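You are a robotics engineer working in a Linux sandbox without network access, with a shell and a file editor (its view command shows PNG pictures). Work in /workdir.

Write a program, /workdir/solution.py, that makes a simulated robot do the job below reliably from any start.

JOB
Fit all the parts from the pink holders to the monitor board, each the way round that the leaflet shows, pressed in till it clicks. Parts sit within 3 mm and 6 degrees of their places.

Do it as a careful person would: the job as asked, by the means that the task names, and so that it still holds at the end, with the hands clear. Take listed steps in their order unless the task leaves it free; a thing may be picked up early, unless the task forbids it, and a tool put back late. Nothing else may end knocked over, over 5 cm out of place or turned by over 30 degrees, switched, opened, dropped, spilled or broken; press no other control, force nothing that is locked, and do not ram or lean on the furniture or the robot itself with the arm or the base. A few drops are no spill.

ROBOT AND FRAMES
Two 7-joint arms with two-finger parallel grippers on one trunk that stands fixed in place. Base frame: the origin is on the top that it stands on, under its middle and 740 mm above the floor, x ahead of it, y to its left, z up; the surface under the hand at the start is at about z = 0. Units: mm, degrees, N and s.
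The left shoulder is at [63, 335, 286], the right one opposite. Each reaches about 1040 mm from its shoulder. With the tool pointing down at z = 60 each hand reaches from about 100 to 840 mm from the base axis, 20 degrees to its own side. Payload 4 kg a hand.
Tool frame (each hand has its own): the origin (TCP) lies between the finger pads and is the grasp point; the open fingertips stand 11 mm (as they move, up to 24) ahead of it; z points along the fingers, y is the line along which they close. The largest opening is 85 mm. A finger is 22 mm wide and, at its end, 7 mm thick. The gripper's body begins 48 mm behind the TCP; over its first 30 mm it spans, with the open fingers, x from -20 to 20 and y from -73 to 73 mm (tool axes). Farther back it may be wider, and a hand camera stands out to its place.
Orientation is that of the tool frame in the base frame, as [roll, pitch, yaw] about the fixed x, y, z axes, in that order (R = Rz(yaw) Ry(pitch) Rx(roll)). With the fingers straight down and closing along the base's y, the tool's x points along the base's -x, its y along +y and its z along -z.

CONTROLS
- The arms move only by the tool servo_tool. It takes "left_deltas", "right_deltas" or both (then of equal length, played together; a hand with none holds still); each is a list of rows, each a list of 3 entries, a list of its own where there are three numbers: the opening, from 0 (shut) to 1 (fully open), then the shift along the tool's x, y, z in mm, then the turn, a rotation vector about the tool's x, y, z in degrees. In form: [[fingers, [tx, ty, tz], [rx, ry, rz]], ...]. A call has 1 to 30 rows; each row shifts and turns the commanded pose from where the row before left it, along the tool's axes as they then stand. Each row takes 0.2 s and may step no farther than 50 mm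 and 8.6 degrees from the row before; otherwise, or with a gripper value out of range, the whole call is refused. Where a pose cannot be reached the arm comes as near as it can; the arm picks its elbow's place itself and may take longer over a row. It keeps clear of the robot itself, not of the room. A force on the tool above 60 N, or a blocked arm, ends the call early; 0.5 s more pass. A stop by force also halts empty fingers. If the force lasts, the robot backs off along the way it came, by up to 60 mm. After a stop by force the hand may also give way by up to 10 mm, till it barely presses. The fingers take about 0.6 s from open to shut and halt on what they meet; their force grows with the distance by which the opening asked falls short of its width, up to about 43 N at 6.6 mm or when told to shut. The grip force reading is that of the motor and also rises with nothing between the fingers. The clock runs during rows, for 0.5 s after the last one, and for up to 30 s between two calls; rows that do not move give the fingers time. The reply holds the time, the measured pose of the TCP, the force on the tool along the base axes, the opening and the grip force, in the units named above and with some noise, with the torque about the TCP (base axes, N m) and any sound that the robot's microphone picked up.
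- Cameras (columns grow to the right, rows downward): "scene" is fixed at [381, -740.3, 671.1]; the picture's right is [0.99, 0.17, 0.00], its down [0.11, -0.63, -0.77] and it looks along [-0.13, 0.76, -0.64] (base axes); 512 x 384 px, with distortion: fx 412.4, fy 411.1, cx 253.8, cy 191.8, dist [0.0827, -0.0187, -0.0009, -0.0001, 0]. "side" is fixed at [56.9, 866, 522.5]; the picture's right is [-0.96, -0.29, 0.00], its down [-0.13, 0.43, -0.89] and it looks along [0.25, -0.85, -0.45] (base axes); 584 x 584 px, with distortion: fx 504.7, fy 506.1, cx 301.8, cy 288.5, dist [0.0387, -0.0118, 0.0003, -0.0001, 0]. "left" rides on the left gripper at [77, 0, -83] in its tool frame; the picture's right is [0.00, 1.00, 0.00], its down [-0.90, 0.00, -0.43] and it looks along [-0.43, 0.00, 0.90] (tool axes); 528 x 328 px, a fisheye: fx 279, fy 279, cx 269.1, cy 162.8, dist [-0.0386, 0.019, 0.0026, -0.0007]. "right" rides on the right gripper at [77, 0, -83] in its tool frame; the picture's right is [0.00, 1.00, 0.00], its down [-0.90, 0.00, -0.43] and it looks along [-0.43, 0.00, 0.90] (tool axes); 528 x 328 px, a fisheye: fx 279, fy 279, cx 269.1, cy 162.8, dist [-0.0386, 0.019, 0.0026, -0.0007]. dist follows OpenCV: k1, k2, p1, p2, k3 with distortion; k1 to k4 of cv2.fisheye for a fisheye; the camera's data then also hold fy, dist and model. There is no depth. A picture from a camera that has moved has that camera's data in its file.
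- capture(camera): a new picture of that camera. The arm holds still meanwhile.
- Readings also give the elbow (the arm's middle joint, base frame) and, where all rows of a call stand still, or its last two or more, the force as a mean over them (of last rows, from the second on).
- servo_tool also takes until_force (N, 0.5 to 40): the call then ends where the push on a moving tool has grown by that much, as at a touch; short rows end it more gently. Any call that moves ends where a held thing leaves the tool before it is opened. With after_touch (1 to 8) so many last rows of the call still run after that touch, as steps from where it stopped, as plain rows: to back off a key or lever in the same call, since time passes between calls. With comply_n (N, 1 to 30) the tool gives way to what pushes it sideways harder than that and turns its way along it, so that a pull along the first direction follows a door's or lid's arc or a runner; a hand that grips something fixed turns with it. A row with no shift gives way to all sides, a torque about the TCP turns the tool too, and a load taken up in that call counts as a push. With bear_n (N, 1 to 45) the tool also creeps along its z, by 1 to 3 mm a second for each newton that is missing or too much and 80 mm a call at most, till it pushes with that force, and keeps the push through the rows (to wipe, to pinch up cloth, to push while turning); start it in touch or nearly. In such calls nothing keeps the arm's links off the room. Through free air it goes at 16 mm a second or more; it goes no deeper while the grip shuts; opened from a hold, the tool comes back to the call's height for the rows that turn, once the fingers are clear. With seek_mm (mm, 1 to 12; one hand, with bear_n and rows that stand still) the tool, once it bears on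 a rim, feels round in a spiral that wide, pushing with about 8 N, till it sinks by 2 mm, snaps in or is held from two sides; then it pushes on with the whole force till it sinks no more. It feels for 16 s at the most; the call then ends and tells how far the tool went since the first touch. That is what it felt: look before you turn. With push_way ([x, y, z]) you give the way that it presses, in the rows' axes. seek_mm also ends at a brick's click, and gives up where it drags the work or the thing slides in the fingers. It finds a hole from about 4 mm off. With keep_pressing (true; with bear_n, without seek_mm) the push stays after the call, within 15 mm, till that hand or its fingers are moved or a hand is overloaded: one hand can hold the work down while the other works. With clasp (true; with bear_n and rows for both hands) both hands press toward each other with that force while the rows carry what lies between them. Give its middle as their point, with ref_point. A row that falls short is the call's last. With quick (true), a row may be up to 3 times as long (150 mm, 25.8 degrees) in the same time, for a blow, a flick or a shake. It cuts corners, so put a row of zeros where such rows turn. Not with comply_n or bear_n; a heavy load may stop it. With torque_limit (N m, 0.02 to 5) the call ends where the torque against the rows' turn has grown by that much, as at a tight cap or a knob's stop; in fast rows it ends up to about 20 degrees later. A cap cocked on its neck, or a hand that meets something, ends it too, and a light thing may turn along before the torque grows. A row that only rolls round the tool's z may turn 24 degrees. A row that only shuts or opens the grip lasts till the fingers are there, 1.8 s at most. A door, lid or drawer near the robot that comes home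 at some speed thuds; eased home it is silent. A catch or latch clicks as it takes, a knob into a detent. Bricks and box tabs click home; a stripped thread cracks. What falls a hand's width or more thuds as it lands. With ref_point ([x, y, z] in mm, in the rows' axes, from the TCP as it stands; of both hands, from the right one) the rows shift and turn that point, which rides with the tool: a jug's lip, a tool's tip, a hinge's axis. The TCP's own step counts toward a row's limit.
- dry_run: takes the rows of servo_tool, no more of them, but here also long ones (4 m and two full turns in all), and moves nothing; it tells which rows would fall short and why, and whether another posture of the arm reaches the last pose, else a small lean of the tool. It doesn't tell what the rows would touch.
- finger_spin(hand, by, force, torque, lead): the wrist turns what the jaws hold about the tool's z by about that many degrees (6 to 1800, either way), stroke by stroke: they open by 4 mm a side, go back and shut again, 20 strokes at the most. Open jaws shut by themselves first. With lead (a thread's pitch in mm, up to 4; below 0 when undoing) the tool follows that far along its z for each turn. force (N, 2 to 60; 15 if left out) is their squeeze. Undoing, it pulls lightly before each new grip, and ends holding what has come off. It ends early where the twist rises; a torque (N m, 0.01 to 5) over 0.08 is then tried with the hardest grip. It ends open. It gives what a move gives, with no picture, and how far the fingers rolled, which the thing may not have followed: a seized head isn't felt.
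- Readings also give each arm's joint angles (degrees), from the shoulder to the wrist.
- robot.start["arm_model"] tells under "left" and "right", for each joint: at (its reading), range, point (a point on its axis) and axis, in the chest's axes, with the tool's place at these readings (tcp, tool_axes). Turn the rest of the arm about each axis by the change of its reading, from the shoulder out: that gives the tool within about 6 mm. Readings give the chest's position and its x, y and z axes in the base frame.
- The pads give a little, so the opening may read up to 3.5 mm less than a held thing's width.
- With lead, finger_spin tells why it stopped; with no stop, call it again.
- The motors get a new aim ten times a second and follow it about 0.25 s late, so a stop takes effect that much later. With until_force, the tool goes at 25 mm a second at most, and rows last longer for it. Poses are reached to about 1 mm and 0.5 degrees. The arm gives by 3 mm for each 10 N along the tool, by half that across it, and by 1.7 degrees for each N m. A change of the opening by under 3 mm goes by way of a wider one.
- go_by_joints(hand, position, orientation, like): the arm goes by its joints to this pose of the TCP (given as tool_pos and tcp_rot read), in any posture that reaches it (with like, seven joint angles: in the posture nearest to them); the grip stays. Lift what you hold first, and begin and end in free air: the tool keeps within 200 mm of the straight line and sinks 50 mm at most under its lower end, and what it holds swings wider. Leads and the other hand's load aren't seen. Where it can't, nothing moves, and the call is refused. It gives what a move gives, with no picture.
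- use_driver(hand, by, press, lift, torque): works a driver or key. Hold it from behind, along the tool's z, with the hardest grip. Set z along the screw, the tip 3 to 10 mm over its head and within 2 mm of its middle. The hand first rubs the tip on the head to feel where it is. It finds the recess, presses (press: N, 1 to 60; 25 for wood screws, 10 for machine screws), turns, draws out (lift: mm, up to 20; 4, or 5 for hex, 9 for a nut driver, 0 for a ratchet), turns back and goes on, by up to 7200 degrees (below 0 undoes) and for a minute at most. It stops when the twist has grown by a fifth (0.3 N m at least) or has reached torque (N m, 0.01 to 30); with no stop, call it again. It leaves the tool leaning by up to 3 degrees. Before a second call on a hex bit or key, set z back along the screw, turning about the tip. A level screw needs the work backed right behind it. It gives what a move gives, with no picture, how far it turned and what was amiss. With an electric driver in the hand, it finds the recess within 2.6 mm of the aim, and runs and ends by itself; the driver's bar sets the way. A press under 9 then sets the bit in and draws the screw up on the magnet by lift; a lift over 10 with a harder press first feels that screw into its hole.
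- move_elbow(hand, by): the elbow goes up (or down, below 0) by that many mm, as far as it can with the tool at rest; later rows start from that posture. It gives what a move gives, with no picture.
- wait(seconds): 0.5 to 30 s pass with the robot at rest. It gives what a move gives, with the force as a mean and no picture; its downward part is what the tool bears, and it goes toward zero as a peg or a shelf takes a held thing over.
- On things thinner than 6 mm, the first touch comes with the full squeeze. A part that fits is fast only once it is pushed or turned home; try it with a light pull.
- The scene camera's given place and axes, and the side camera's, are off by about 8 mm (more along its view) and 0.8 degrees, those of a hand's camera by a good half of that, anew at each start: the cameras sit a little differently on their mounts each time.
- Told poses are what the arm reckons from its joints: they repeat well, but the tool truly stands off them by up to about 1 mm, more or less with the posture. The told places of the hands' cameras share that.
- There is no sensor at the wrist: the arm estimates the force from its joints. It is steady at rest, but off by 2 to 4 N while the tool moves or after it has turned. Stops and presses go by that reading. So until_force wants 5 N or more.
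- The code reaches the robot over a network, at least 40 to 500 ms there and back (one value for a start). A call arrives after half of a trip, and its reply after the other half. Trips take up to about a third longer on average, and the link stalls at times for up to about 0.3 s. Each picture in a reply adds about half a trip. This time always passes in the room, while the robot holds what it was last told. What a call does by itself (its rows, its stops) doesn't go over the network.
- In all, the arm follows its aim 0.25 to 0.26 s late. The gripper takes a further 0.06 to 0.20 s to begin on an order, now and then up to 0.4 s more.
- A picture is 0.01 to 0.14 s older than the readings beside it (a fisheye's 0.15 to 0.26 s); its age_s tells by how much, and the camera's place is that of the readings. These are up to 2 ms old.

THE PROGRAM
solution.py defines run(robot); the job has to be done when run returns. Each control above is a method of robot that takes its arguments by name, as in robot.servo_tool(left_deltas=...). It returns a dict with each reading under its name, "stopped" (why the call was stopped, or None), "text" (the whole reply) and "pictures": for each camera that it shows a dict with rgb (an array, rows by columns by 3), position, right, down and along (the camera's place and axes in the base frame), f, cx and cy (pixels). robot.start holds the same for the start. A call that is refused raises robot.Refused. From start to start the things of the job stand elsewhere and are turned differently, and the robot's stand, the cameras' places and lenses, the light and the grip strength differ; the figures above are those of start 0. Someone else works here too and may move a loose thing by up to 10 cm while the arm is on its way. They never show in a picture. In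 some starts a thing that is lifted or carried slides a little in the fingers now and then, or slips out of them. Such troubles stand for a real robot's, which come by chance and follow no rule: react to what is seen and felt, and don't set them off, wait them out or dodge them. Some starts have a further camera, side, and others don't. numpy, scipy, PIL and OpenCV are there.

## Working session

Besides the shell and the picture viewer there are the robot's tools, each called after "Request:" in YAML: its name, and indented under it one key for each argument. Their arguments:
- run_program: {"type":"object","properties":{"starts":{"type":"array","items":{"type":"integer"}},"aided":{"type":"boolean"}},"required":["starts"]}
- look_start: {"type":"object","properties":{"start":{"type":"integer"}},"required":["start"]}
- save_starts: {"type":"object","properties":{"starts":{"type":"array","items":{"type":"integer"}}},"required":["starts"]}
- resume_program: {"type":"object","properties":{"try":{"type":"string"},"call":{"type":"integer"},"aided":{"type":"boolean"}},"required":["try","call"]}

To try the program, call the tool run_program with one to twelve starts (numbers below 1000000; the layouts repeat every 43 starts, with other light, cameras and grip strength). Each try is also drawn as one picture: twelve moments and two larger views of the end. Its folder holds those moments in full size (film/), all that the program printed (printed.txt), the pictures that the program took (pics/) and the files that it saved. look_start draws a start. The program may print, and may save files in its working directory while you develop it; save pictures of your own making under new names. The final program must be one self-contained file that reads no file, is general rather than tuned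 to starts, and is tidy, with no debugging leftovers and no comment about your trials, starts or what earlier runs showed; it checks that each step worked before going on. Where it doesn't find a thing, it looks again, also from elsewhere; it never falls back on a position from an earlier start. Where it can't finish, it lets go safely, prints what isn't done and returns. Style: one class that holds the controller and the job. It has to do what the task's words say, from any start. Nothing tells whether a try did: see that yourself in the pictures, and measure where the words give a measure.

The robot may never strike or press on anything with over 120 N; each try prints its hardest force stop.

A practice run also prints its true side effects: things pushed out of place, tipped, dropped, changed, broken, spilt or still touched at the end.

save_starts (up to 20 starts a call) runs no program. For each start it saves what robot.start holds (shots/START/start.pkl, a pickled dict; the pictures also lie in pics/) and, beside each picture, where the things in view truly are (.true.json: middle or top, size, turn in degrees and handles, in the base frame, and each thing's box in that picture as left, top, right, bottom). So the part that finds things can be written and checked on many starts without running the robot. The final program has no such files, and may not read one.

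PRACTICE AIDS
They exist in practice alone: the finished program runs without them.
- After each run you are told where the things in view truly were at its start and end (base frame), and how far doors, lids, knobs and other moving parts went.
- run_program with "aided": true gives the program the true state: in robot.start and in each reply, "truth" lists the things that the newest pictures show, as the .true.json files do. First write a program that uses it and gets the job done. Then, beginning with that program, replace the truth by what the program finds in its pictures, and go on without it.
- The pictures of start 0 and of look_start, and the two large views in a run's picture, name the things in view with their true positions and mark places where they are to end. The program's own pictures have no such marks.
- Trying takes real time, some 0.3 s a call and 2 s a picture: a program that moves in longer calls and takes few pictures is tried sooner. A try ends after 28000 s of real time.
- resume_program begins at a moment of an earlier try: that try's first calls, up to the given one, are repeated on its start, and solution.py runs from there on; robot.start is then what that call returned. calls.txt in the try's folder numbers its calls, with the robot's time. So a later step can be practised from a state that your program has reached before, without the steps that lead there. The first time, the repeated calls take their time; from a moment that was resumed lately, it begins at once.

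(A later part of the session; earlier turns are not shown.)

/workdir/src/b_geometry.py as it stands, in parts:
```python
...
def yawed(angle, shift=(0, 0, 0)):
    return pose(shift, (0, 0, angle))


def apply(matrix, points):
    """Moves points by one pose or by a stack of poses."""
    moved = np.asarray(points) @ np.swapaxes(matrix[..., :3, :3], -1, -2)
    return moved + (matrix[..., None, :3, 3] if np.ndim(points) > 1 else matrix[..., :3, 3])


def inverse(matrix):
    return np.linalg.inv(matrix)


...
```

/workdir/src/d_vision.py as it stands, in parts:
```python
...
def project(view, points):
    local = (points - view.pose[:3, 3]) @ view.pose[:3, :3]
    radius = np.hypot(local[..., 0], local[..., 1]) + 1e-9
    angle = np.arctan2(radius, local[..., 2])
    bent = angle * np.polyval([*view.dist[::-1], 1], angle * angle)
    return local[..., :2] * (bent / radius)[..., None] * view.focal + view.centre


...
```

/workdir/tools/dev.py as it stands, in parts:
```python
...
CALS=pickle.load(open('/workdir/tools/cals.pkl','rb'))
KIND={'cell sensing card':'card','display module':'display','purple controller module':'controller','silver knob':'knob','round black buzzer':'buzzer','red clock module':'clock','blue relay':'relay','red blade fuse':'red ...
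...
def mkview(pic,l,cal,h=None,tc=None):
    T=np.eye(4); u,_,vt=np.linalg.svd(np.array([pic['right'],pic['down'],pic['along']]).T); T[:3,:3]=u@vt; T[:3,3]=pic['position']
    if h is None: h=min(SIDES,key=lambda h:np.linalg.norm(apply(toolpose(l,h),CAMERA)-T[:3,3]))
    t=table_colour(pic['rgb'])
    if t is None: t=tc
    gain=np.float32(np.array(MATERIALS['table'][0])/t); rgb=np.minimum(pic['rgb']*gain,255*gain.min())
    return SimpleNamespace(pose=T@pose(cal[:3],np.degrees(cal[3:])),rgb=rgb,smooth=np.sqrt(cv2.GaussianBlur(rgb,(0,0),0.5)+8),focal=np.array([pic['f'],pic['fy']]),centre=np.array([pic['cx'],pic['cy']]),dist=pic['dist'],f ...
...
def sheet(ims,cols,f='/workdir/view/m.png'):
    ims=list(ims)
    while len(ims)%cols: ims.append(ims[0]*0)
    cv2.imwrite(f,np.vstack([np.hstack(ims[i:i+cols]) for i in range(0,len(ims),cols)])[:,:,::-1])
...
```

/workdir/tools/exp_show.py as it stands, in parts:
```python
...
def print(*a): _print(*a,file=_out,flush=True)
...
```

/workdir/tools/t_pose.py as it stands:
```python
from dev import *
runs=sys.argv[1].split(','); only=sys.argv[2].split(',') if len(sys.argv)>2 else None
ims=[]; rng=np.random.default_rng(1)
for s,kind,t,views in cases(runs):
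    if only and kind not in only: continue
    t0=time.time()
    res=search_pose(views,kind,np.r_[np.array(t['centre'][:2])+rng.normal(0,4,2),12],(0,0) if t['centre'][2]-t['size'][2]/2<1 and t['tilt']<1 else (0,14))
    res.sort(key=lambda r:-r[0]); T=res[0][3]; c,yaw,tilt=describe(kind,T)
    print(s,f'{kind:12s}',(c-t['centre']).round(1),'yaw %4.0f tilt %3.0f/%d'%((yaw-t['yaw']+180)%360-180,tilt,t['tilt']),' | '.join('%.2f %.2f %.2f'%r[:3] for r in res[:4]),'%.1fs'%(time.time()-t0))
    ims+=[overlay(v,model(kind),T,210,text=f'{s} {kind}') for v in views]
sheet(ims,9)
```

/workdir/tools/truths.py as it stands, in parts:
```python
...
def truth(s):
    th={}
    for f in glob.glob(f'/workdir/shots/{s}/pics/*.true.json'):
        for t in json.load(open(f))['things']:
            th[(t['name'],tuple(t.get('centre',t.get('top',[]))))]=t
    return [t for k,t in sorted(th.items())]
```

View /workdir/start0/pics/000_scene.png

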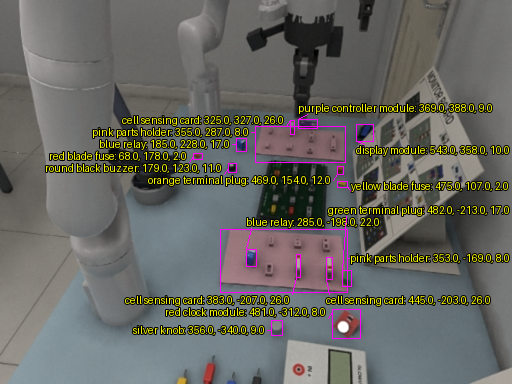

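```bash
cd /workdir; ls runs/014_start29 runs/014_start29/pics | head -30; ls shots | head -60; ls shots/0 shots/0/pics; python3 -c "
import json;d=json.load(open('shots/0/pics/000_scene.true.json'))
print(type(d))
for t in (d if isinstance(d,list) else d['things']): print(t)
"
```

```text
runs/014_start29:
calls.txt
film
film.png
log.pkl
out.txt
pics
printed.txt
solution.py

runs/014_start29/pics:
000_left.json
000_left.png
000_right.json
000_right.png
000_scene.json
000_scene.png
000_side.json
000_side.png
007_left.json
007_left.png
011_left.json
011_left.png
014_left.json
014_left.png
018_left.json
018_left.png
021_left.json
021_left.png
025_left.json
0
1
10
11
12
13
14
15
16
17
18
19
2
20
21
22
23
24
25
26
27
28
29
3
30
31
32
33
34
35
36
37
38
39
4
40
41
42
43
44
5
6
7
8
9
shots/0:
pics
start.pkl

shots/0/pics:
000_left.json
000_left.png
000_left.true.json
000_right.json
000_right.png
000_right.true.json
000_scene.json
000_scene.png
000_scene.true.json
000_side.json
000_side.png
000_side.true.json
<class 'dict'>
{'name': 'cell sensing card', 'centre': [325.0, 327.0, 26.0], 'size': [34.0, 8.0, 37.0], 'yaw': -90.0, 'tilt': 0, 'foot_top_z': [7.0, 44.0], 'box': [290, 120, 294, 134]}
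{'name': 'cell sensing card', 'centre': [445.0, -203.0, 26.0], 'size': [34.0, 8.0, 37.0], 'yaw': 94.0, 'tilt': 0, 'foot_top_z': [7.0, 44.0], 'box': [326, 257, 332, 279]}
{'name': 'cell sensing card', 'centre': [383.0, -207.0, 26.0], 'size': [34.0, 8.0, 37.0], 'yaw': -86.0, 'tilt': 0, 'foot_top_z': [7.0, 44.0], 'box': [296, 254, 300, 277]}
{'name': 'purple controller module', 'centre': [369.0, 388.0, 9.0], 'size': [52.0, 28.0, 18.0], 'yaw': 174.0, 'tilt': 0, 'foot_top_z': [0.0, 18.0], 'box': [298, 119, 317, 128]}
{'name': 'display module', 'centre': [543.0, 358.0, 10.0], 'size': [80.0, 36.0, 19.0], 'yaw': 76.0, 'tilt': 0, 'foot_top_z': [0.0, 19.0], 'box': [356, 124, 373, 141]}
{'name': 'red clock module', 'centre': [481.0, -312.0, 8.0], 'size': [34.0, 38.0, 17.0], 'yaw': 143.0, 'tilt': 29, 'foot_top_z': [-8.0, 25.0], 'box': [332, 309, 360, 338]}
{'name': 'round black buzzer', 'centre': [179.0, 123.0, 11.0], 'size': [23.0, 23.0, 21.0], 'yaw': 69.0, 'tilt': 0, 'foot_top_z': [0.0, 21.0], 'box': [228, 163, 236, 172]}
{'name': 'silver knob', 'centre': [356.0, -340.0, 9.0], 'size': [20.0, 20.0, 17.0], 'yaw': 100.0, 'tilt': 0, 'foot_top_z': [0.0, 17.0], 'box': [271, 320, 282, 335]}
{'name': 'blue relay', 'centre': [185.0, 228.0, 17.0], 'size': [23.0, 16.0, 33.0], 'yaw': 148.0, 'tilt': 0, 'foot_top_z': [0.0, 33.0], 'box': [236, 138, 246, 151]}
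{'name': 'blue relay', 'centre': [285.0, -198.0, 22.0], 'size': [23.0, 16.0, 33.0], 'yaw': -101.0, 'tilt': 0, 'foot_top_z': [5.0, 38.0], 'box': [246, 249, 256, 266]}
{'name': 'red blade fuse', 'centre': [68.0, 178.0, 2.0], 'size': [19.0, 5.0, 19.0], 'yaw': -32.0, 'tilt': 88, 'foot_top_z': [-1.0, 5.0], 'box': [193, 153, 202, 159]}
{'name': 'yellow blade fuse', 'centre': [475.0, 107.0, 2.0], 'size': [19.0, 5.0, 19.0], 'yaw': 157.0, 'tilt': 88, 'foot_top_z': [-1.0, 5.0], 'box': [337, 181, 347, 187]}
{'name': 'green terminal plug', 'centre': [482.0, -213.0, 17.0], 'size': [23.0, 12.0, 23.0], 'yaw': -99.0, 'tilt': 0, 'foot_top_z': [5.0, 28.0], 'box': [342, 270, 351, 286]}
{'name': 'orange terminal plug', 'centre': [469.0, 154.0, 12.0], 'size': [13.0, 12.0, 23.0], 'yaw': -16.0, 'tilt': 0, 'foot_top_z': [0.0, 23.0], 'box': [337, 166, 343, 174]}
{'name': 'pink parts holder', 'centre': [353.0, -169.0, 8.0], 'size': [152.0, 256.0, 15.0], 'yaw': -86.0, 'tilt': 0, 'foot_top_z': [0.0, 15.0], 'box': [220, 229, 347, 292]}
{'name': 'pink parts holder', 'centre': [355.0, 287.0, 8.0], 'size': [152.0, 256.0, 15.0], 'yaw': -90.0, 'tilt': 0, 'foot_top_z': [0.0, 15.0], 'box': [255, 126, 345, 162]}
```

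```bash
cd /workdir/tools; cat > t_show.py <<'E'
from dev import *
L=pickle.load(open(f'/workdir/runs/{sys.argv[1]}/log.pkl','rb'))
idx=[int(i) for i in sys.argv[2].split(',')]
sheet([L[i][1]['rgb'] for i in idx],3)
E
python3 t_show.py 014_start22 0,1,2,3,4,5,9,10,11,12,13,14
```

```text
(no output)
```

View /workdir/view/m.png

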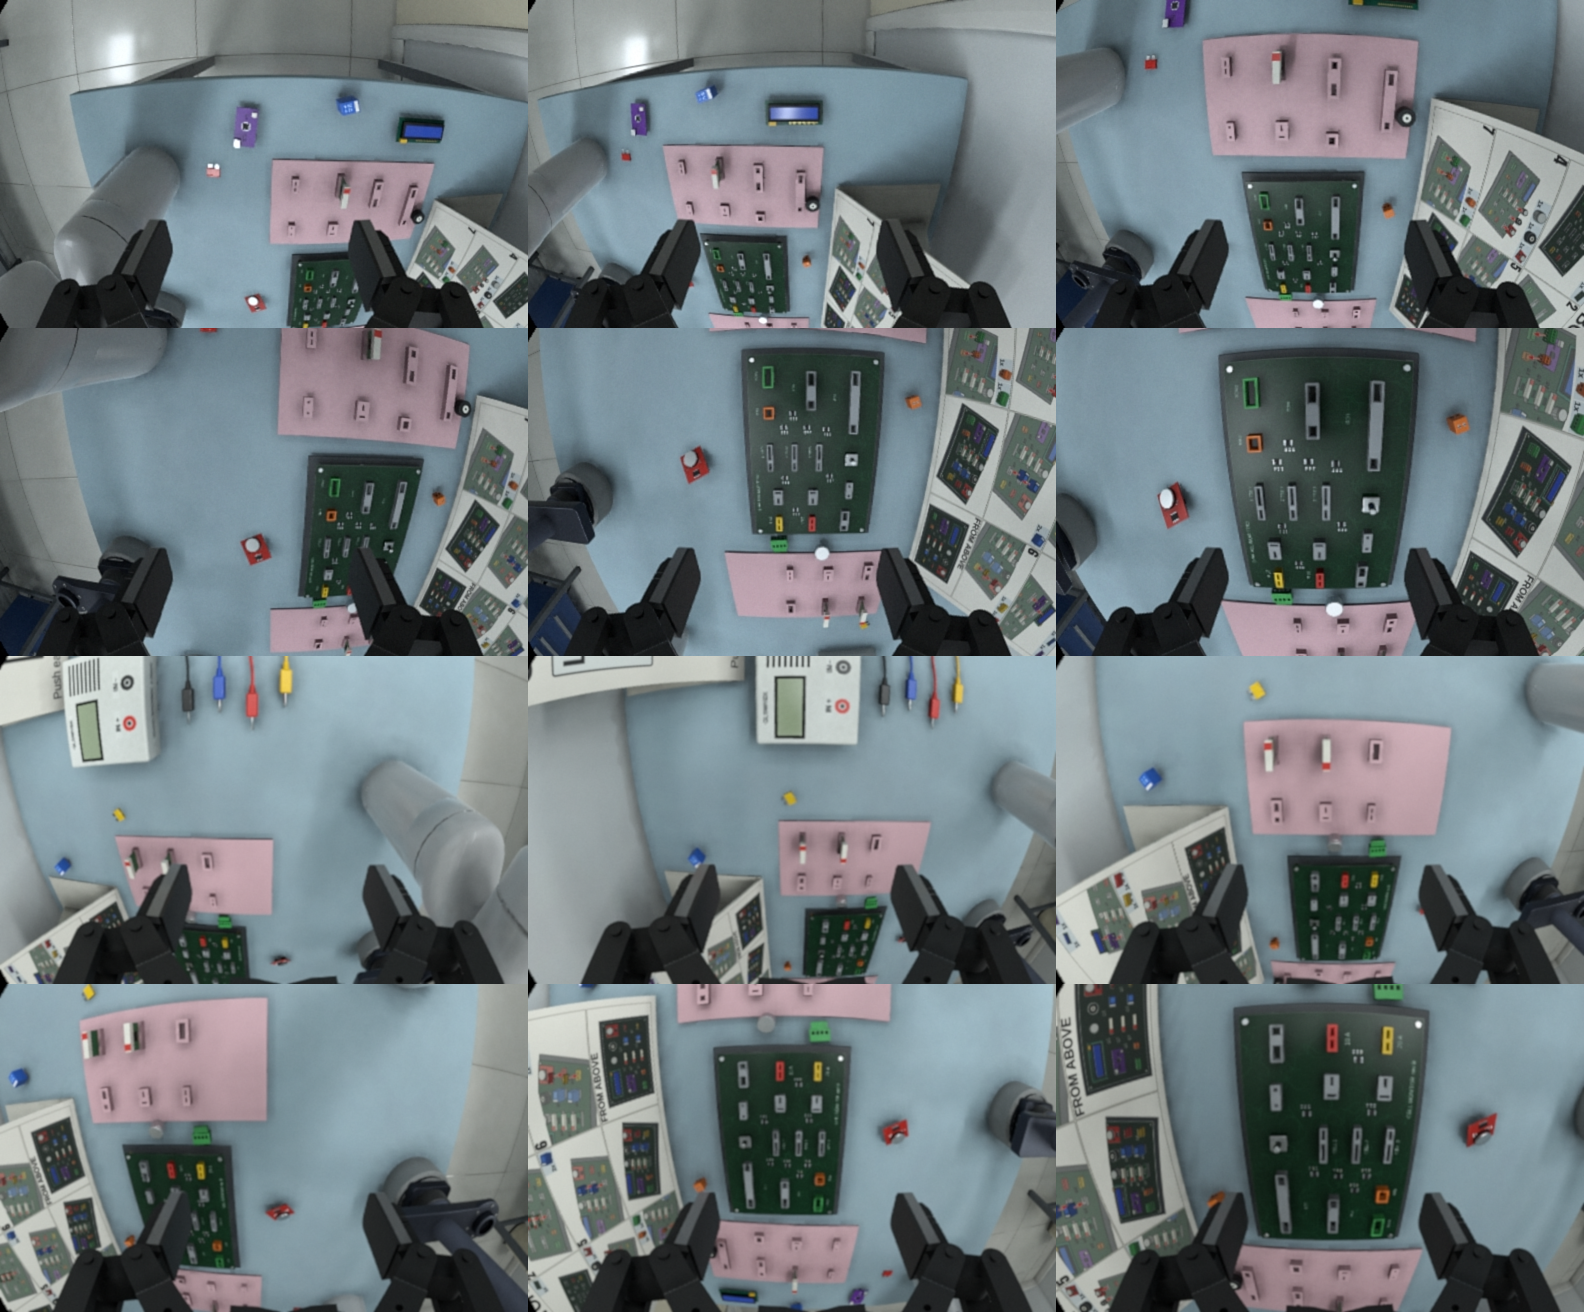

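```bash
cd /workdir/tools; cat truths.py; cat > t_a.py <<'E'
from dev import *
from truths import truth
import collections
rel=collections.defaultdict(list)
for s in range(43):
    T=truth(s); st=pickle.load(open(f'/workdir/shots/{s}/start.pkl','rb'))
    B=[t for t in T if t['name']=='monitor main board']
    if not B: print(s,'no board'); continue
    B=np.array(B[0]['centre'])*[1,1,0]
    for t in T: rel[t['name']].append((*(np.array(t.get('centre',t.get('top')))-B),t.get('yaw',0),*t.get('size',(0,0,0))))
    if s<6: print(st['chest position'],st['left_tool_pos'],st['right_tool_pos'],st['left_tcp_rot'],list(st['pictures']))
for k,v in rel.items():
    v=np.array(v); print(f'{k:32s}',len(v),v.min(0),v.max(0))
L=pickle.load(open('/workdir/runs/014_start22/log.pkl','rb'))
for t in L[-1][2]:
    if t['name'] not in KIND: print({k:v for k,v in t.items() if k!='box'})
E
python3 t_a.py; python3 t_show.py 014_start26 1,6,7,10,15,16
```

```text
import json,glob,collections
def truth(s):
    th={}
    for f in glob.glob(f'/workdir/shots/{s}/pics/*.true.json'):
        for t in json.load(open(f))['things']:
            th[(t['name'],tuple(t.get('centre',t.get('top',[]))))]=t
    return [t for k,t in sorted(th.items())]
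0 no board
[0.1, -0.0, 285.7] [398.1, 520.2, 287.9] [370.5, 64.6, 337.4] [-179.9, 0.0, -179.9] ['scene', 'right', 'left', 'side']
[0.1, -0.1, 285.7] [502.7, 305.6, 290.7] [452.9, -83.1, 310.7] [180.0, 0.0, 180.0] ['scene', 'right', 'left', 'side']
[-0.1, 0.0, 285.8] [501.2, 536.5, 239.4] [376.3, -12.7, 315.3] [180.0, 0.0, -179.9] ['scene', 'right', 'left', 'side']
4 no board
5 no board
6 no board
7 no board
12 no board
13 no board
23 no board
27 no board
28 no board
32 no board
33 no board
37 no board
39 no board
40 no board
blue relay                       56 [-248. -380.    8. -179.   23.   16.   33.] [267. 380.  22. 177.  23.  16.  33.]
cell sensing card                84 [ -74. -328.   26. -100.   34.    8.   37.] [101. 304.  26. 111.  34.   8.  37.]
display module                   28 [-263.  -52.   10. -179.   80.   36.   19.] [233. 371.  18. 180.  80.  36.  19.]
green terminal plug              28 [-278. -373.    6. -176.   23.   12.   23.] [159.  98.  17. 165.  23.  12.  23.]
monitor board leaflet            22 [242. -84. 133. -92. 420. 193. 265.] [262.  44. 133. -87. 420. 193. 265.]
monitor main board               28 [  0.   0.  19. -90. 244. 164.  37.] [  0.   0.  19. -90. 244. 164.  37.]
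orange terminal plug             28 [-265. -120.   12. -169.   13.   12.   23.] [171. 342.  17. 169.  13.  12.  23.]
purple controller module         28 [-287.  -83.    9. -175.   52.   28.   18.] [128. 373.  16. 173.  52.  28.  18.]
red blade fuse                   28 [-262.  -65.    2. -172.   19.    5.   19.] [274. 351.   7. 161.  19.   5.  19.]
red clock module                 28 [-236. -392.    8. -166.   34.   38.   17.] [220.  81.  13. 170.  34.  38.  17.]
round black buzzer               28 [-223. -118.   11. -179.   23.   23.   21.] [125. 369.  17. 175.  23.  23.  21.]
silver knob                      28 [-232. -385.    9. -169.   20.   20.   17.] [192. 123.  14. 169.  20.  20.  17.]
yellow blade fuse                28 [-272. -343.    2. -116.   19.    5.   19.] [189.  87.   7. 172.  19.   5.  19.]
door lever                       3 [417. 657. 281.   0.   0.   0.   0.] [417. 657. 281.   0.   0.   0.   0.]
pink parts holder                3 [ -12. -232.    8.  -91.  152.  256.   15.] [ 15. 238.   8. -86. 152. 256.  15.]
{'name': 'monitor main board', 'centre': [355.0, 55.0, 19.0], 'size': [244.0, 164.0, 37.0], 'yaw': -90.0, 'tilt': 0, 'foot_top_z': [0.0, 37.0]}
{'name': 'pink parts holder', 'centre': [355.0, -177.0, 8.0], 'size': [152.0, 256.0, 15.0], 'yaw': -90.0, 'tilt': 0, 'foot_top_z': [0.0, 15.0]}
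{'name': 'red banana plug', 'centre': [255.0, -436.0, 7.0], 'size': [14.0, 14.0, 57.0], 'yaw': -90.0, 'tilt': 90, 'foot_top_z': [0.0, 14.0]}
{'name': 'yellow banana plug', 'centre': [215.0, -466.0, 7.0], 'size': [14.0, 14.0, 57.0], 'yaw': -90.0, 'tilt': 90, 'foot_top_z': [0.0, 14.0]}
{'name': 'pink parts holder', 'centre': [365.0, 275.0, 8.0], 'size': [152.0, 256.0, 15.0], 'yaw': -92.0, 'tilt': 0, 'foot_top_z': [0.0, 15.0]}
{'name': 'monitor board leaflet', 'centre': [611.0, 67.0, 133.0], 'size': [420.0, 193.0, 265.0], 'yaw': -90.0, 'tilt': 0, 'foot_top_z': [0.0, 265.0]}
{'name': 'electronic load', 'centre': [442.0, -455.0, 23.0], 'size': [150.0, 128.0, 46.0], 'yaw': -90.0, 'tilt': 0, 'foot_top_z': [0.0, 46.0]}
{'name': 'black banana plug', 'centre': [335.0, -446.0, 7.0], 'size': [14.0, 14.0, 57.0], 'yaw': -90.0, 'tilt': 90, 'foot_top_z': [0.0, 14.0]}
{'name': 'monitor board leaflet', 'centre': [617.0, 56.0, 133.0], 'size': [420.0, 193.0, 265.0], 'yaw': -92.0, 'tilt': 0, 'foot_top_z': [0.0, 265.0]}
{'name': 'blue banana plug', 'centre': [295.0, -459.0, 7.0], 'size': [14.0, 14.0, 57.0], 'yaw': -90.0, 'tilt': 90, 'foot_top_z': [0.0, 14.0]}
{'name': 'wiring chart', 'centre': [624.0, -675.0, 133.0], 'size': [420.0, 193.0, 265.0], 'yaw': -90.0, 'tilt': 0, 'foot_top_z': [0.0, 265.0]}
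```

View /workdir/view/m.png

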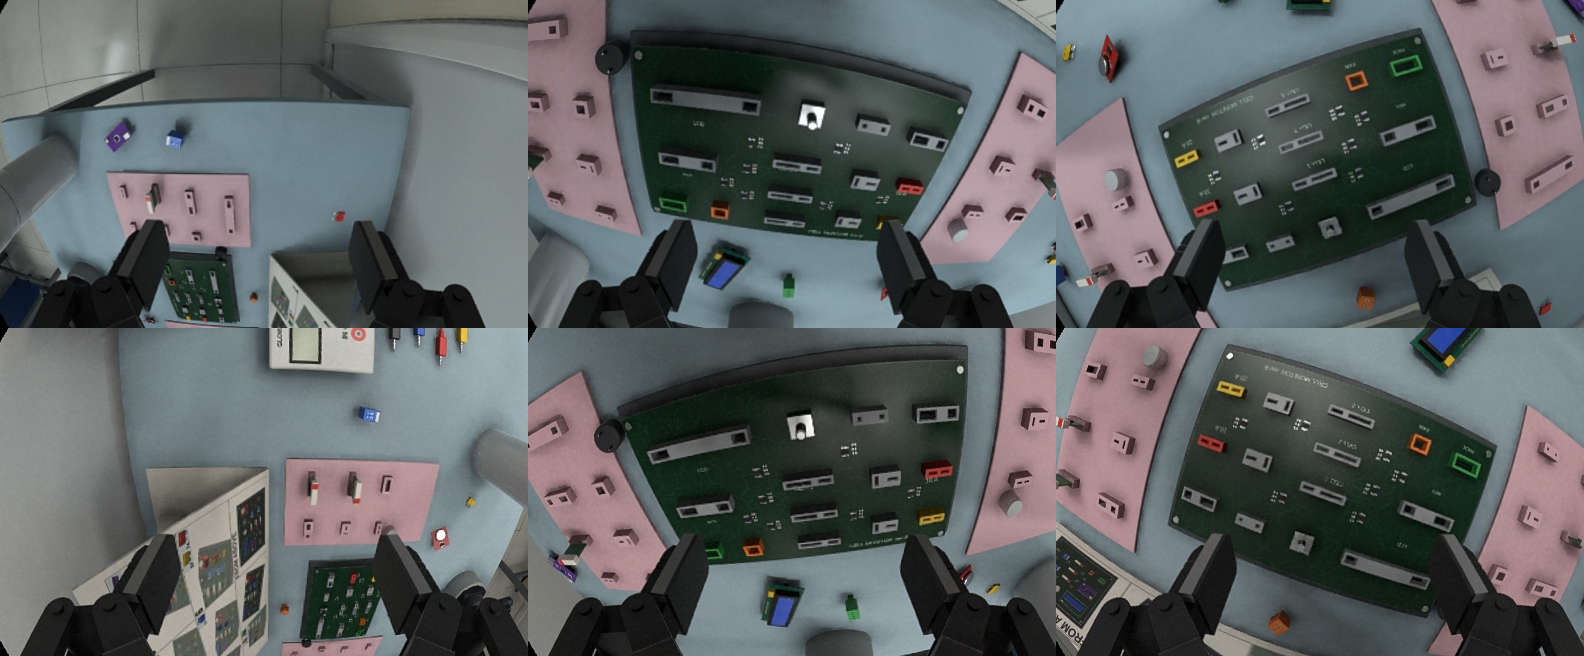

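```bash
cd /workdir/tools; cat > t_a.py <<'E'
from dev import *
r='014_start26'; s=26
L=pickle.load(open(f'/workdir/runs/{r}/log.pkl','rb'))
T={t['name']:t for t in L[-1][2][::-1]}
B=np.array(T['monitor main board']['centre'])*[1,1,0]; print(B,T['monitor board leaflet'],T.get('wiring chart'))
def draw(v,im,pts,col):
    for a,b in zip(pts,pts[1:]):
        P=np.linspace(a,b,60); loc=apply(inverse(v.pose),P); P=P[loc[:,2]>5]
        for u,w in project(v,P): 
            if abs(u)<2000 and abs(w)<2000: cv2.circle(im,(int(round(u)),int(round(w))),0,col,-1)
ims=[]
for i in (0,1,2,3,9,10,11,12,13):
    h='left' if i<9 else 'right'; v=mkview(L[i][1],L[i][2],CALS[s,h],h); im=L[i][1]['rgb'].copy()
    for n in ('monitor board leaflet','wiring chart'):
        if n not in T: continue
        t=T[n]; M=yawed(t['yaw'],np.array(t['centre'])*[1,1,0])
        draw(v,im,apply(M,np.array([(-210,96,0),(-210,-96,0),(-210,38,265),(210,38,265),(210,-96,0),(-210,-96,0),(210,-96,0),(210,96,0),(-210,96,0)],float)),(255,0,255))
    draw(v,im,B+np.array([(410,-900,0),(410,900,0)]),(255,0,0))
    draw(v,im,B+np.array([(-400,-900,0),(-400,500,0),(410,500,0)]),(255,255,0))
    for c,rr,z in (((0,0),62,95),((0,0),25,300),((60,332),47,286),((60,-332),47,286)):
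        for zz in (0,z): draw(v,im,[np.array([c[0]+rr*np.cos(a),c[1]+rr*np.sin(a),zz]) for a in np.linspace(0,6.3,12)],(0,255,0))
    ims.append(im)
sheet(ims,3)
E
python3 t_a.py
```

```text
[305.   5.   0.] {'name': 'monitor board leaflet', 'centre': [555.0, -79.0, 133.0], 'size': [420.0, 193.0, 265.0], 'yaw': -90.0, 'tilt': 0, 'foot_top_z': [0.0, 265.0]} {'name': 'wiring chart', 'centre': [574.0, -725.0, 133.0], 'size': [420.0, 193.0, 265.0], 'yaw': -90.0, 'tilt': 0, 'foot_top_z': [0.0, 265.0]}
```

View /workdir/view/m.png

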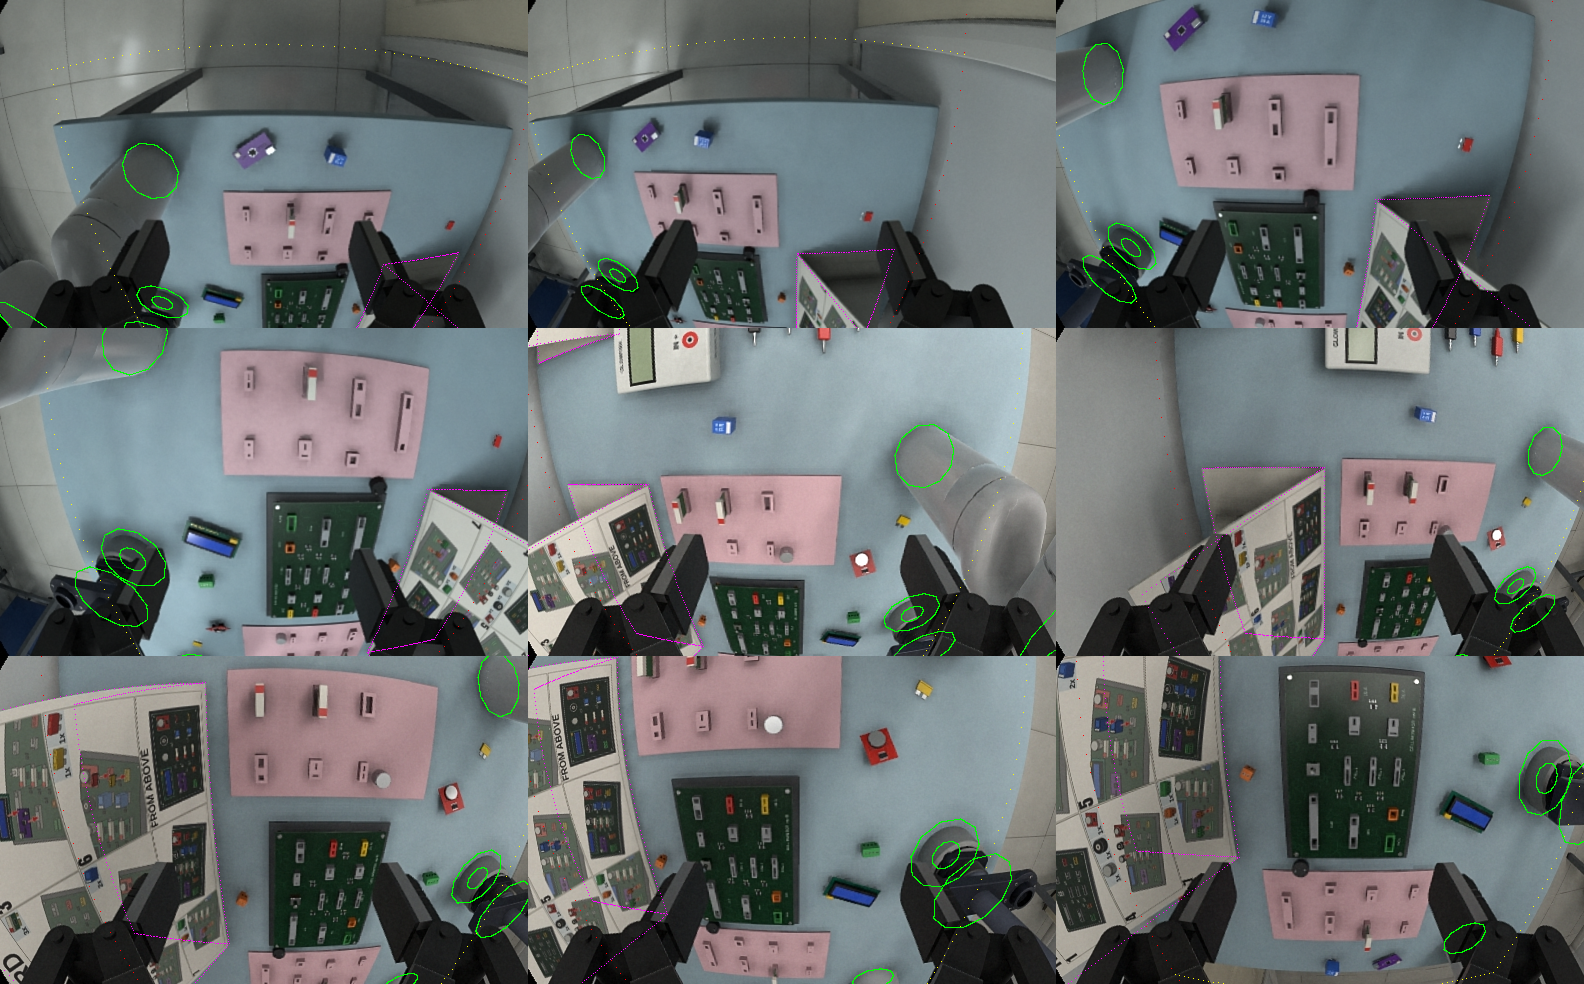

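View /workdir/start0/pics/000_side.png

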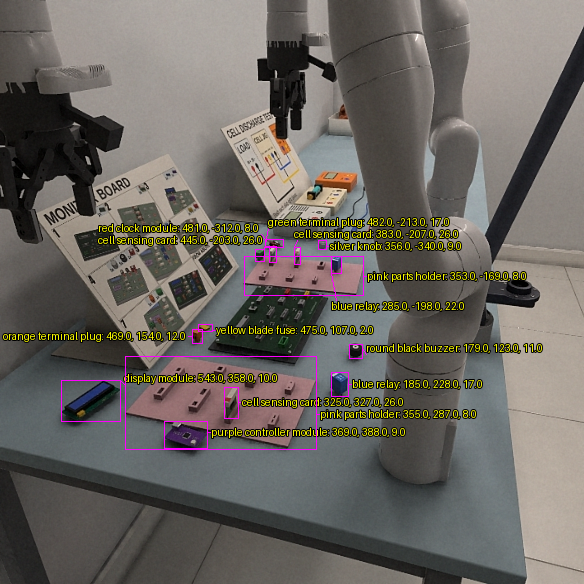

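```bash
cd /workdir
cut -c1-260 runs/013_start30/out.txt | grep -v '^go' | head -60; sed -n '/^def run/,$p' runs/013_start30/solution.py; cat runs/*/out.txt runs/*/printed.txt 2>/dev/null | grep -o -i -E "(STOP|REFUSED).*" | cut -c1-260 | sort | uniq -c | sort -rn | head -30
```

```text
===== cell sensing card left {'name': 'cell sensing card', 'centre': [332.0, 314.0, 26.0], 'size': [34.0, 8.0, 37.0], 'yaw': -88.0, 'tilt': 0, 'foot_top_z': [7.0, 44.0]}
gripped 22.9 [332.3, 313.6, 61.0] [-180.0, -0.1, 92.2] F [-2.1, 0.0, 1.0] open 8.0 8.6 None {}
above 31.7 [360.9, 51.5, 81.3] [179.8, 0.0, 90.0] F [-1.6, 0.3, 0.5] open 8.0 23.6 None {}
S [361.    51.    71.37]
STOP stopped in row 6 (left hand): the force on the tool changed by as much as was asked; the commanded pose now lies on the row's line, as far along as the tool got
touch 34.7 [361.3, 51.3, 76.8] [179.8, 0.0, 90.1] F [0.2, -0.1, 0.3] open 8.0 24.1 stopped in row 6 (left hand): the force on the tool changed by as much as was asked; the commanded pose now lies on the row's line, as far along as the tool got {'stopped in row
t: 34.7
left_tool_pos: [361.3, 51.3, 76.8]
left_tcp_rot: [179.8, 0.0, 90.1]
left_ft_force: [0.2, -0.1, 0.3]
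left_torque: [0.05, 0.09, 0.04]
left_opening: 8.0
left_grasp_force: 24.1
left_joint angles: [38.4, 32.7, -6.0, 111.6, 5.8, 35.9, -138.2]
left_elbow: [240.9, 193.0, 640.0]
right_tool_pos: [299.
seek 37.8 [361.6, 51.4, 70.7] [179.9, 0.0, 90.1] F [-0.7, -0.4, 0.5] open 8.0 24.1 stopped in row 3 (left hand): it sank and bears again, or is held from two sides; the commanded pose is now the measured one {'the left tool went since the first touch': [0.4, 0
t: 37.8
left_tool_pos: [361.6, 51.4, 70.7]
left_tcp_rot: [179.9, 0.0, 90.1]
left_ft_force: [-0.7, -0.4, 0.5]
left_mean force: [-1.06, 1.31, 9.68]
left_torque: [0.04, -0.02, 0.02]
left_opening: 8.0
left_grasp_force: 24.1
left_joint angles: [38.6, 33.5, -5.6, 111.7, 5.5, 35.0, -137.9]
left_elbow: [244.0, 190.1, 636.9]
right_tool_pos: [299.7, -379.8, 260.4]
right_tcp_rot: [-179.8, 0.3, -90.1]
right_ft_force: [1.4, 1.1, 2.6]
right_mean force: [1.44, 1.25, 2.31]
right_torque: [-0.24, 0.21, -0.04]
right_opening: 85.1
right_grasp_force: 0.0
right_joint angles: [-9.6, -5.5, 2.5, 120.9, 0.0, 64.5, -78.
open 39.2 [361.6, 51.4, 70.7] [179.9, 0.0, 90.1] F [0.0, -0.4, -0.1] open 16.0 0.0 None {}
===== cell sensing card right {'name': 'cell sensing card', 'centre': [433.0, -218.0, 26.0], 'size': [34.0, 8.0, 37.0], 'yaw': 86.0, 'tilt': 0, 'foot_top_z': [7.0, 44.0]}
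gripped 53.7 [432.4, -218.1, 60.3] [-179.9, -0.2, -94.1] F [-0.2, -1.0, 2.6] open 8.0 9.1 None {}
above 67.8 [333.4, 51.1, 81.4] [-180.0, 0.1, 89.9] F [2.8, 0.7, 5.2] open 8.0 24.1 None {}
S [333.    51.    71.37]
STOP stopped in row 8 (right hand): the force on the tool changed by as much as was asked; the commanded pose now lies on the row's line, as far along as the tool got
touch 71.0 [333.3, 51.5, 75.3] [-180.0, 0.0, 90.0] F [-0.7, 1.1, -0.6] open 8.0 23.2 stopped in row 8 (right hand): the force on the tool changed by as much as was asked; the commanded pose now lies on the row's line, as far along as the tool got {'stopped in 
t: 71.0
left_tool_pos: [300.1, 420.1, 260.0]
left_tcp_rot: [-180.0, -0.2, 90.0]
left_ft_force: [-0.6, -1.2, -2.2]
left_torque: [0.23, -0.08, 0.08]
left_opening: 16.0
left_grasp_force: 0.0
left_joint angles: [-19.9, -3.7, 0.7, 119.4, 0.2, 64.2, -69.5]
left_elbow: [32.0, 326.0, 706.1]
right_tool_pos: 
seek 76.7 [333.3, 51.9, 69.7] [-179.9, 0.7, 89.9] F [-2.8, -1.0, -1.6] open 8.0 24.0 stopped in row 3 (right hand): it sank and bears again, or is held from two sides; the commanded pose is now the measured one {'the right tool went since the first touch': [0.
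t: 76.7
left_tool_pos: [300.1, 420.1, 260.0]
left_tcp_rot: [-180.0, -0.2, 90.0]
left_ft_force: [-0.8, -1.0, -2.0]
left_mean force: [-0.57, -1.07, -2.23]
left_torque: [0.19, -0.21, 0.13]
left_opening: 16.0
def run(robot):
    c=Ctl(robot); T={}
    for t in robot.start['truth']: T.setdefault(t['name'],[]).append(t)
    B=np.array(T['monitor main board'][0]['centre'])
    park={'left':[300,420,260],'right':[300,-380,260]}
    for h in park: c.go(h,park[h],rz(-90 if h=='left' else 90)@DOWN)
    cur=None
    for name,socks in SOCK.items():
        depth,w=SPEC[name]
        for t,sk in zip(T.get(name,[]),socks):
            if t['tilt']>3: continue
            P=np.array(t['centre']); top=t['foot_top_z'][1]; H=top-t['foot_top_z'][0]
            h='left' if P[1]>B[1] else 'right'
            if cur and cur!=h: c.go(cur,park[cur],rz(-90 if cur=='left' else 90)@DOWN)
            cur=h
            S=np.array([B[0]+sk[1],B[1]-sk[0],17.9+H-depth+tip(w)]); 
            if 'knob' in name: S[2]+=6.5
            g=np.array([P[0],P[1],top-depth+tip(w)])
            cost=lambda p,y:min(list(postures(h,p,rz(y)@DOWN)[1])+[99])
            k=min((0,180),key=lambda k:cost(g,t['yaw']+k)+cost(g+[0,0,70],t['yaw']+k)+cost(S,-90+k))
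            R=rz(t['yaw']+k)@DOWN; RS=rz(-90+k)@DOWN
            print('=====',name,h,t)
            c.fingers(h,(w+12)/85)
            if not c.go(h,g+[0,0,70],R): continue
            c.move(h,g,R,step=20); c.fingers(h,(w-3.5)/85); c.show(h,'gripped')
            c.move(h,g+[0,0,15],R,step=5); c.move(h,g+[0,0,90],R)
            c.go(h,S+[0,0,70],RS); c.move(h,S+[0,0,(16 if 'knob' in name else 10)],RS,step=20); c.fingers(h,0); c.show(h,'above'); c.snap(h,name+' above')
            print('S',S)
            c.move(h,S+[0,0,-3],RS,step=1.5,until_force=6); c.show(h,'touch'); print(c.last['text'][:300])
            c.servo(h,[[0,[0,0,0],[0,0,0]]]*3,bear_n=25,seek_mm=4); c.show(h,'seek'); print(c.last['text'][:600])
            c.fingers(h,(w+8)/85); c.show(h,'open')
            c.move(h,S+[0,0,70],RS); c.snap(h,name+' done')
    c.save()
     24 stops so far': '1, the hardest at 77 N'}
     15 REFUSED right [300.    82.48 167.01] [  14.53   80.33  -12.15  128.7    77.52 -100.76   31.54] it found no way there; nothing moved
      5 stopped (left hand): the held thing left the tool; the commanded pose is now the measured one
      3 stopped in row 7 (right hand): the force on the tool changed by as much as was asked; the commanded pose now lies on the row's line, as far along as the tool got {'stopped in row 7 (right hand)': "the force on the tool changed by as much as was asked; the comm
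      3 STOP stopped in row 7 (right hand): the force on the tool changed by as much as was asked; the commanded pose now lies on the row's line, as far along as the tool got
      2 stops so far: 1, the hardest at 77 N
      2 stopped in row 7 (left hand): the force on the tool changed by as much as was asked; the commanded pose now lies on the row's line, as far along as the tool got {'stopped in row 7 (left hand)': "the force on the tool changed by as much as was asked; the comman
      2 stopped in row 6 (left hand): the force on the tool changed by as much as was asked; the commanded pose now lies on the row's line, as far along as the tool got {'stopped in row 6 (left hand)': "the force on the tool changed by as much as was asked; the comman
      2 stopped in row 5 (left hand): the force on the tool changed by as much as was asked; the commanded pose now lies on the row's line, as far along as the tool got {'stopped in row 5 (left hand)': "the force on the tool changed by as much as was asked; the comman
      2 stopped in row 23 (right hand): the force on the tool changed by as much as was asked; the commanded pose now lies on the row's line, as far along as the tool got {'stopped in row 23 (right hand)': "the force on the tool changed by as much as was asked; the co
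      2 STOP stopped in row 7 (left hand): the force on the tool changed by as much as was asked; the commanded pose now lies on the row's line, as far along as the tool got
      2 STOP stopped in row 6 (left hand): the force on the tool changed by as much as was asked; the commanded pose now lies on the row's line, as far along as the tool got
      2 STOP stopped in row 5 (left hand): the force on the tool changed by as much as was asked; the commanded pose now lies on the row's line, as far along as the tool got
      2 STOP stopped in row 23 (right hand): the force on the tool changed by as much as was asked; the commanded pose now lies on the row's line, as far along as the tool got
      1 stopped': None, 'text': 'right hand would fall short: row 1 (row 1: the arm would meet the other arm; short by 68.0 mm and 0.0 degrees; no clear posture reaches the last pose from here)', 'right hand would fall short': 'row 1 (row 1: the arm would meet the oth
      1 stopped': None, 'text': 'right hand would fall short: row 1 (row 1: joint 6, 7 at its end (1 is at the shoulder); short by 1.0 mm and 25.0 degrees; another posture of the arm reaches the last pose)', 'right hand would fall short': 'row 1 (row 1: joint 6, 7 at 
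      1 stopped': None, 'text': 'every row is in reach', 'every row is in reach': '', 'truth': [{'name': 'cell sensing card', 'centre': [275.0, 277.0, 26.0], 'size': [34.0, 8.0, 37.0], 'yaw': -90.0, 'tilt': 0, 'foot_top_z': [7.0, 44.0]}, {'name': 'cell sensing card', 
      1 stopped', 'text', 't', 'left_tool_pos', 'left_tcp_rot', 'left_ft_force', 'left_torque', 'left_opening', 'left_grasp_force', 'left_joint angles', 'left_elbow', 'right_tool_pos', 'right_tcp_rot', 'right_ft_force', 'right_torque', 'right_opening', 'right_grasp_fo
      1 stopped in row 8 (right hand): the force on the tool changed by as much as was asked; the commanded pose now lies on the row's line, as far along as the tool got {'stopped in row 8 (right hand)': "the force on the tool changed by as much as was asked; the comm
      1 stopped in row 3 (right hand): it sank and bears again, or is held from two sides; the commanded pose is now the measured one {'the right tool went since the first touch': [1.4, -0.2, -5.0], 'heard': 'snap', 'stopped in row 3 (right hand)': 'it sank and bears 
      1 stopped in row 3 (right hand): it sank and bears again, or is held from two sides; the commanded pose is now the measured one {'the right tool went since the first touch': [0.1, 0.2, -5.2], 'heard': 'snap', 'stopped in row 3 (right hand)': 'it sank and bears a
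      1 stopped in row 3 (right hand): it sank and bears again, or is held from two sides; the commanded pose is now the measured one {'the right tool went since the first touch': [0.0, 1.1, -15.5], 'heard': 'pop', 'stopped in row 3 (right hand)': 'it sank and bears a
      1 stopped in row 3 (right hand): it sank and bears again, or is held from two sides; the commanded pose is now the measured one {'the right tool went since the first touch': [-0.6, -0.4, -7.3], 'heard': 'snap', 'stopped in row 3 (right hand)': 'it sank and bears
      1 stopped in row 3 (right hand): it sank and bears again, or is held from two sides; the commanded pose is now the measured one {'the right tool went since the first touch': [-0.1, 0.6, -6.9], 'heard': 'snap', 'stopped in row 3 (right hand)': 'it sank and bears 
      1 stopped in row 3 (left hand): the held thing left the tool; the commanded pose is now the measured one {'stopped in row 3 (left hand)': 'the held thing left the tool; the commanded pose is now the measured one'}
      1 stopped in row 3 (left hand): it sank and bears again, or is held from two sides; the commanded pose is now the measured one {'the left tool went since the first touch': [0.8, 2.1, -7.6], 'heard': 'snap', 'stopped in row 3 (left hand)': 'it sank and bears agai
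      1 stopped in row 3 (left hand): it sank and bears again, or is held from two sides; the commanded pose is now the measured one {'the left tool went since the first touch': [0.4, 0.0, -5.7], 'heard': 'snap', 'stopped in row 3 (left hand)': 'it sank and bears agai
      1 stopped in row 3 (left hand): it sank and bears again, or is held from two sides; the commanded pose is now the measured one {'the left tool went since the first touch': [0.2, -0.5, -6.8], 'heard': 'snap', 'stopped in row 3 (left hand)': 'it sank and bears aga
      1 stopped in row 3 (left hand): it sank and bears again, or is held from two sides; the commanded pose is now the measured one {'the left tool went since the first touch': [0.0, 0.7, -16.1], 'heard': 'snap', 'stopped in row 3 (left hand)': 'it sank and bears aga
      1 stopped in row 3 (left hand): it sank and bears again, or is held from two sides; the commanded pose is now the measured one {'the left tool went since the first touch': [-2.4, 4.1, -18.9], 'stopped in row 3 (left hand)': 'it sank and bears again, or is held f
```

```bash
cd /workdir; grep -h -i -E "left the|slid|slip|fell" runs/*/out.txt runs/*/printed.txt runs/*/calls.txt | cut -c1-330 | head -20; head -30 runs/013_start30/calls.txt | cut -c1-200
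```

```text
go left [400. 100. 260.] dq 146.0 dt 7.1 err [-16.7 -16.9  -9.7] q [  24.   17.  -14.   96.    4.   68. -129.] [ 4.  0.  1.  2. -0. -2. 13.] stopped (left hand): the held thing left the tool; the commanded pose is now the measured one
go left [400. 100. 260.] dq 146.0 dt 7.1 err [-17.4 -17.1  -9.6] q [  24.   17.  -14.   96.    4.   68. -129.] [ 4.  0.  1.  2. -1. -2. 13.] stopped (left hand): the held thing left the tool; the commanded pose is now the measured one
go left [194.   -52.   123.34] dq 204.0 dt 6.4 err [110.4   47.9   61.36] q [ 63.  27. -10. 110.   7.  44.  74.] [-20.  -4.  -3.  -7.  -1.  11. -95.] stopped (left hand): the held thing left the tool; the commanded pose is now the measured one
go left [400. 100. 260.] dq 182.0 dt 9.7 err [-3.  -3.2 -1.7] q [  24.   17.  -14.   96.    4.   68. -129.] [ 1.  0.  1.  0. -0. -1.  4.] stopped (left hand): the held thing left the tool; the commanded pose is now the measured one
STOP stopped in row 3 (left hand): the held thing left the tool; the commanded pose is now the measured one
lift 154.7 [464.1, 409.1, 36.9] [180.0, -0.1, 78.1] F [-2.1, 0.6, 0.3] open 0.0 19.5 stopped in row 3 (left hand): the held thing left the tool; the commanded pose is now the measured one {'stopped in row 3 (left hand)': 'the held thing left the tool; the commanded pose is now the measured one'}
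stopped (left hand): the held thing left the tool; the commanded pose is now the measured one
after 510.7 [382.6, 82.9, 250.4] 0.0 [([642.0, 285.0, -698.0], 111)] stopped (left hand): the held thing left the tool; the commanded pose is now the measured one None
1 4.0 s go_by_joints
2 15.2 s go_by_joints
3 17.0 s servo_tool
4 19.2 s go_by_joints
5 21.0 s servo_tool
6 22.9 s servo_tool
7 24.5 s servo_tool
8 25.8 s servo_tool
9 28.8 s go_by_joints
10 30.3 s servo_tool
11 31.7 s servo_tool
12 32.8 s wait
13 32.8 s capture
14 34.7 s servo_tool
15 37.8 s servo_tool
16 39.2 s servo_tool
17 40.6 s servo_tool
18 41.6 s wait
19 41.7 s capture
20 45.9 s go_by_joints
21 47.7 s servo_tool
22 50.0 s go_by_joints
23 51.8 s servo_tool
24 53.7 s servo_tool
25 55.2 s servo_tool
26 56.6 s servo_tool
27 64.4 s go_by_joints
28 66.0 s servo_tool
29 67.8 s servo_tool
30 68.8 s wait
```

```bash
cd /workdir/tools; time python3 t_pose.py 014_start5,014_start22,014_start26,014_start29 knob,buzzer,card
```

```text
5 buzzer       [ 3.9 -4.8  3.5] yaw  -19 tilt 120/0 -0.10 -0.34 0.32 | -0.10 -0.35 0.33 | -0.12 -0.35 0.30 | -0.14 -0.37 0.29 1.0s
5 card         [ 1.6 -2.6 -1.1] yaw   -1 tilt   2/0 0.48 0.47 0.58 | 0.26 0.11 0.44 | 0.18 0.08 0.31 | 0.13 0.09 0.21 1.0s
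5 knob         [ 1.6  0.7 -2.4] yaw   -1 tilt  87/0 0.31 0.31 0.26 | 0.30 0.31 0.25 | 0.28 0.28 0.28 | 0.28 0.29 0.31 0.9s
5 card         [ 0.4 -0.2 -1.6] yaw   -1 tilt   2/0 0.43 0.33 0.53 | 0.25 0.05 0.45 | 0.17 0.05 0.30 | -0.19 -0.52 0.15 0.6s
5 card         [ 0.5 -0.5 -1.8] yaw   -0 tilt   2/0 0.44 0.38 0.50 | 0.26 0.08 0.44 | 0.14 0.05 0.25 | 0.09 -0.08 0.25 0.6s
22 card         [ 2.1 -0.4 -1.4] yaw    1 tilt   2/0 0.48 0.46 0.57 | 0.20 0.09 0.32 | 0.01 -0.31 0.24 | 0.00 -0.28 0.19 0.6s
22 buzzer       [ 0.4  0.6 -1.3] yaw -173 tilt   4/0 0.61 0.32 0.59 | 0.61 0.32 0.59 | 0.61 0.32 0.59 | 0.61 0.31 0.59 0.7s
22 knob         [ 0.7  0.7 -2.8] yaw -163 tilt   5/20 0.56 0.55 0.34 | 0.55 0.43 0.46 | 0.55 0.54 0.33 | 0.55 0.54 0.33 0.6s
22 card         [12.4 -8.5  7.8] yaw -161 tilt  49/0 0.00 -0.19 0.14 | -0.01 -0.23 0.16 | -0.07 -0.34 0.09 | -0.08 -0.42 0.11 0.4s
22 card         [17.5  0.9 10. ] yaw  140 tilt 108/0 -0.02 -0.27 0.15 | -0.06 -0.46 0.19 | -0.07 -0.26 0.13 | -0.10 -0.40 0.15 0.5s
26 buzzer       [ 3.   3.2 -0.6] yaw  -96 tilt 118/165 0.25 0.15 0.33 | 0.24 0.14 0.31 | 0.23 0.15 0.26 | 0.22 0.15 0.29 0.5s
26 card         [ 1.1 -0.2 -1.1] yaw   -1 tilt   2/0 0.43 0.38 0.55 | 0.21 -0.04 0.46 | 0.19 0.06 0.33 | 0.17 0.07 0.29 0.5s
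26 card         [ 1.1  0.4 -1.3] yaw   -1 tilt   2/0 0.38 0.26 0.49 | 0.19 -0.05 0.43 | 0.06 -0.18 0.28 | 0.03 -0.21 0.22 0.5s
29 buzzer       [-0.5  4.   0.4] yaw  104 tilt 148/90 0.47 0.32 0.36 | 0.46 0.32 0.34 | 0.46 0.36 0.32 | 0.46 0.31 0.35 0.7s
29 card         [ 1.  -0.4 -1. ] yaw   -0 tilt   2/0 0.46 0.45 0.55 | 0.27 0.10 0.46 | 0.13 -0.00 0.26 | 0.07 -0.10 0.20 0.7s
29 knob         [-0.8 -0.  -0.3] yaw -125 tilt  90/0 0.33 0.28 0.25 | 0.33 0.27 0.26 | 0.32 0.28 0.26 | 0.32 0.27 0.25 0.8s
29 card         [ 1.  -0.9 -0.9] yaw   -0 tilt   2/0 0.42 0.33 0.52 | 0.23 0.01 0.44 | 0.12 -0.05 0.28 | -0.17 -0.49 0.14 0.6s
29 card         [ 0.6 -0.3 -1.2] yaw   -0 tilt   2/0 0.42 0.35 0.51 | 0.23 0.03 0.44 | 0.10 -0.11 0.29 | -0.17 -0.49 0.12 0.7s
real	0m14.338s
user	0m18.404s
sys	0m0.737s
```

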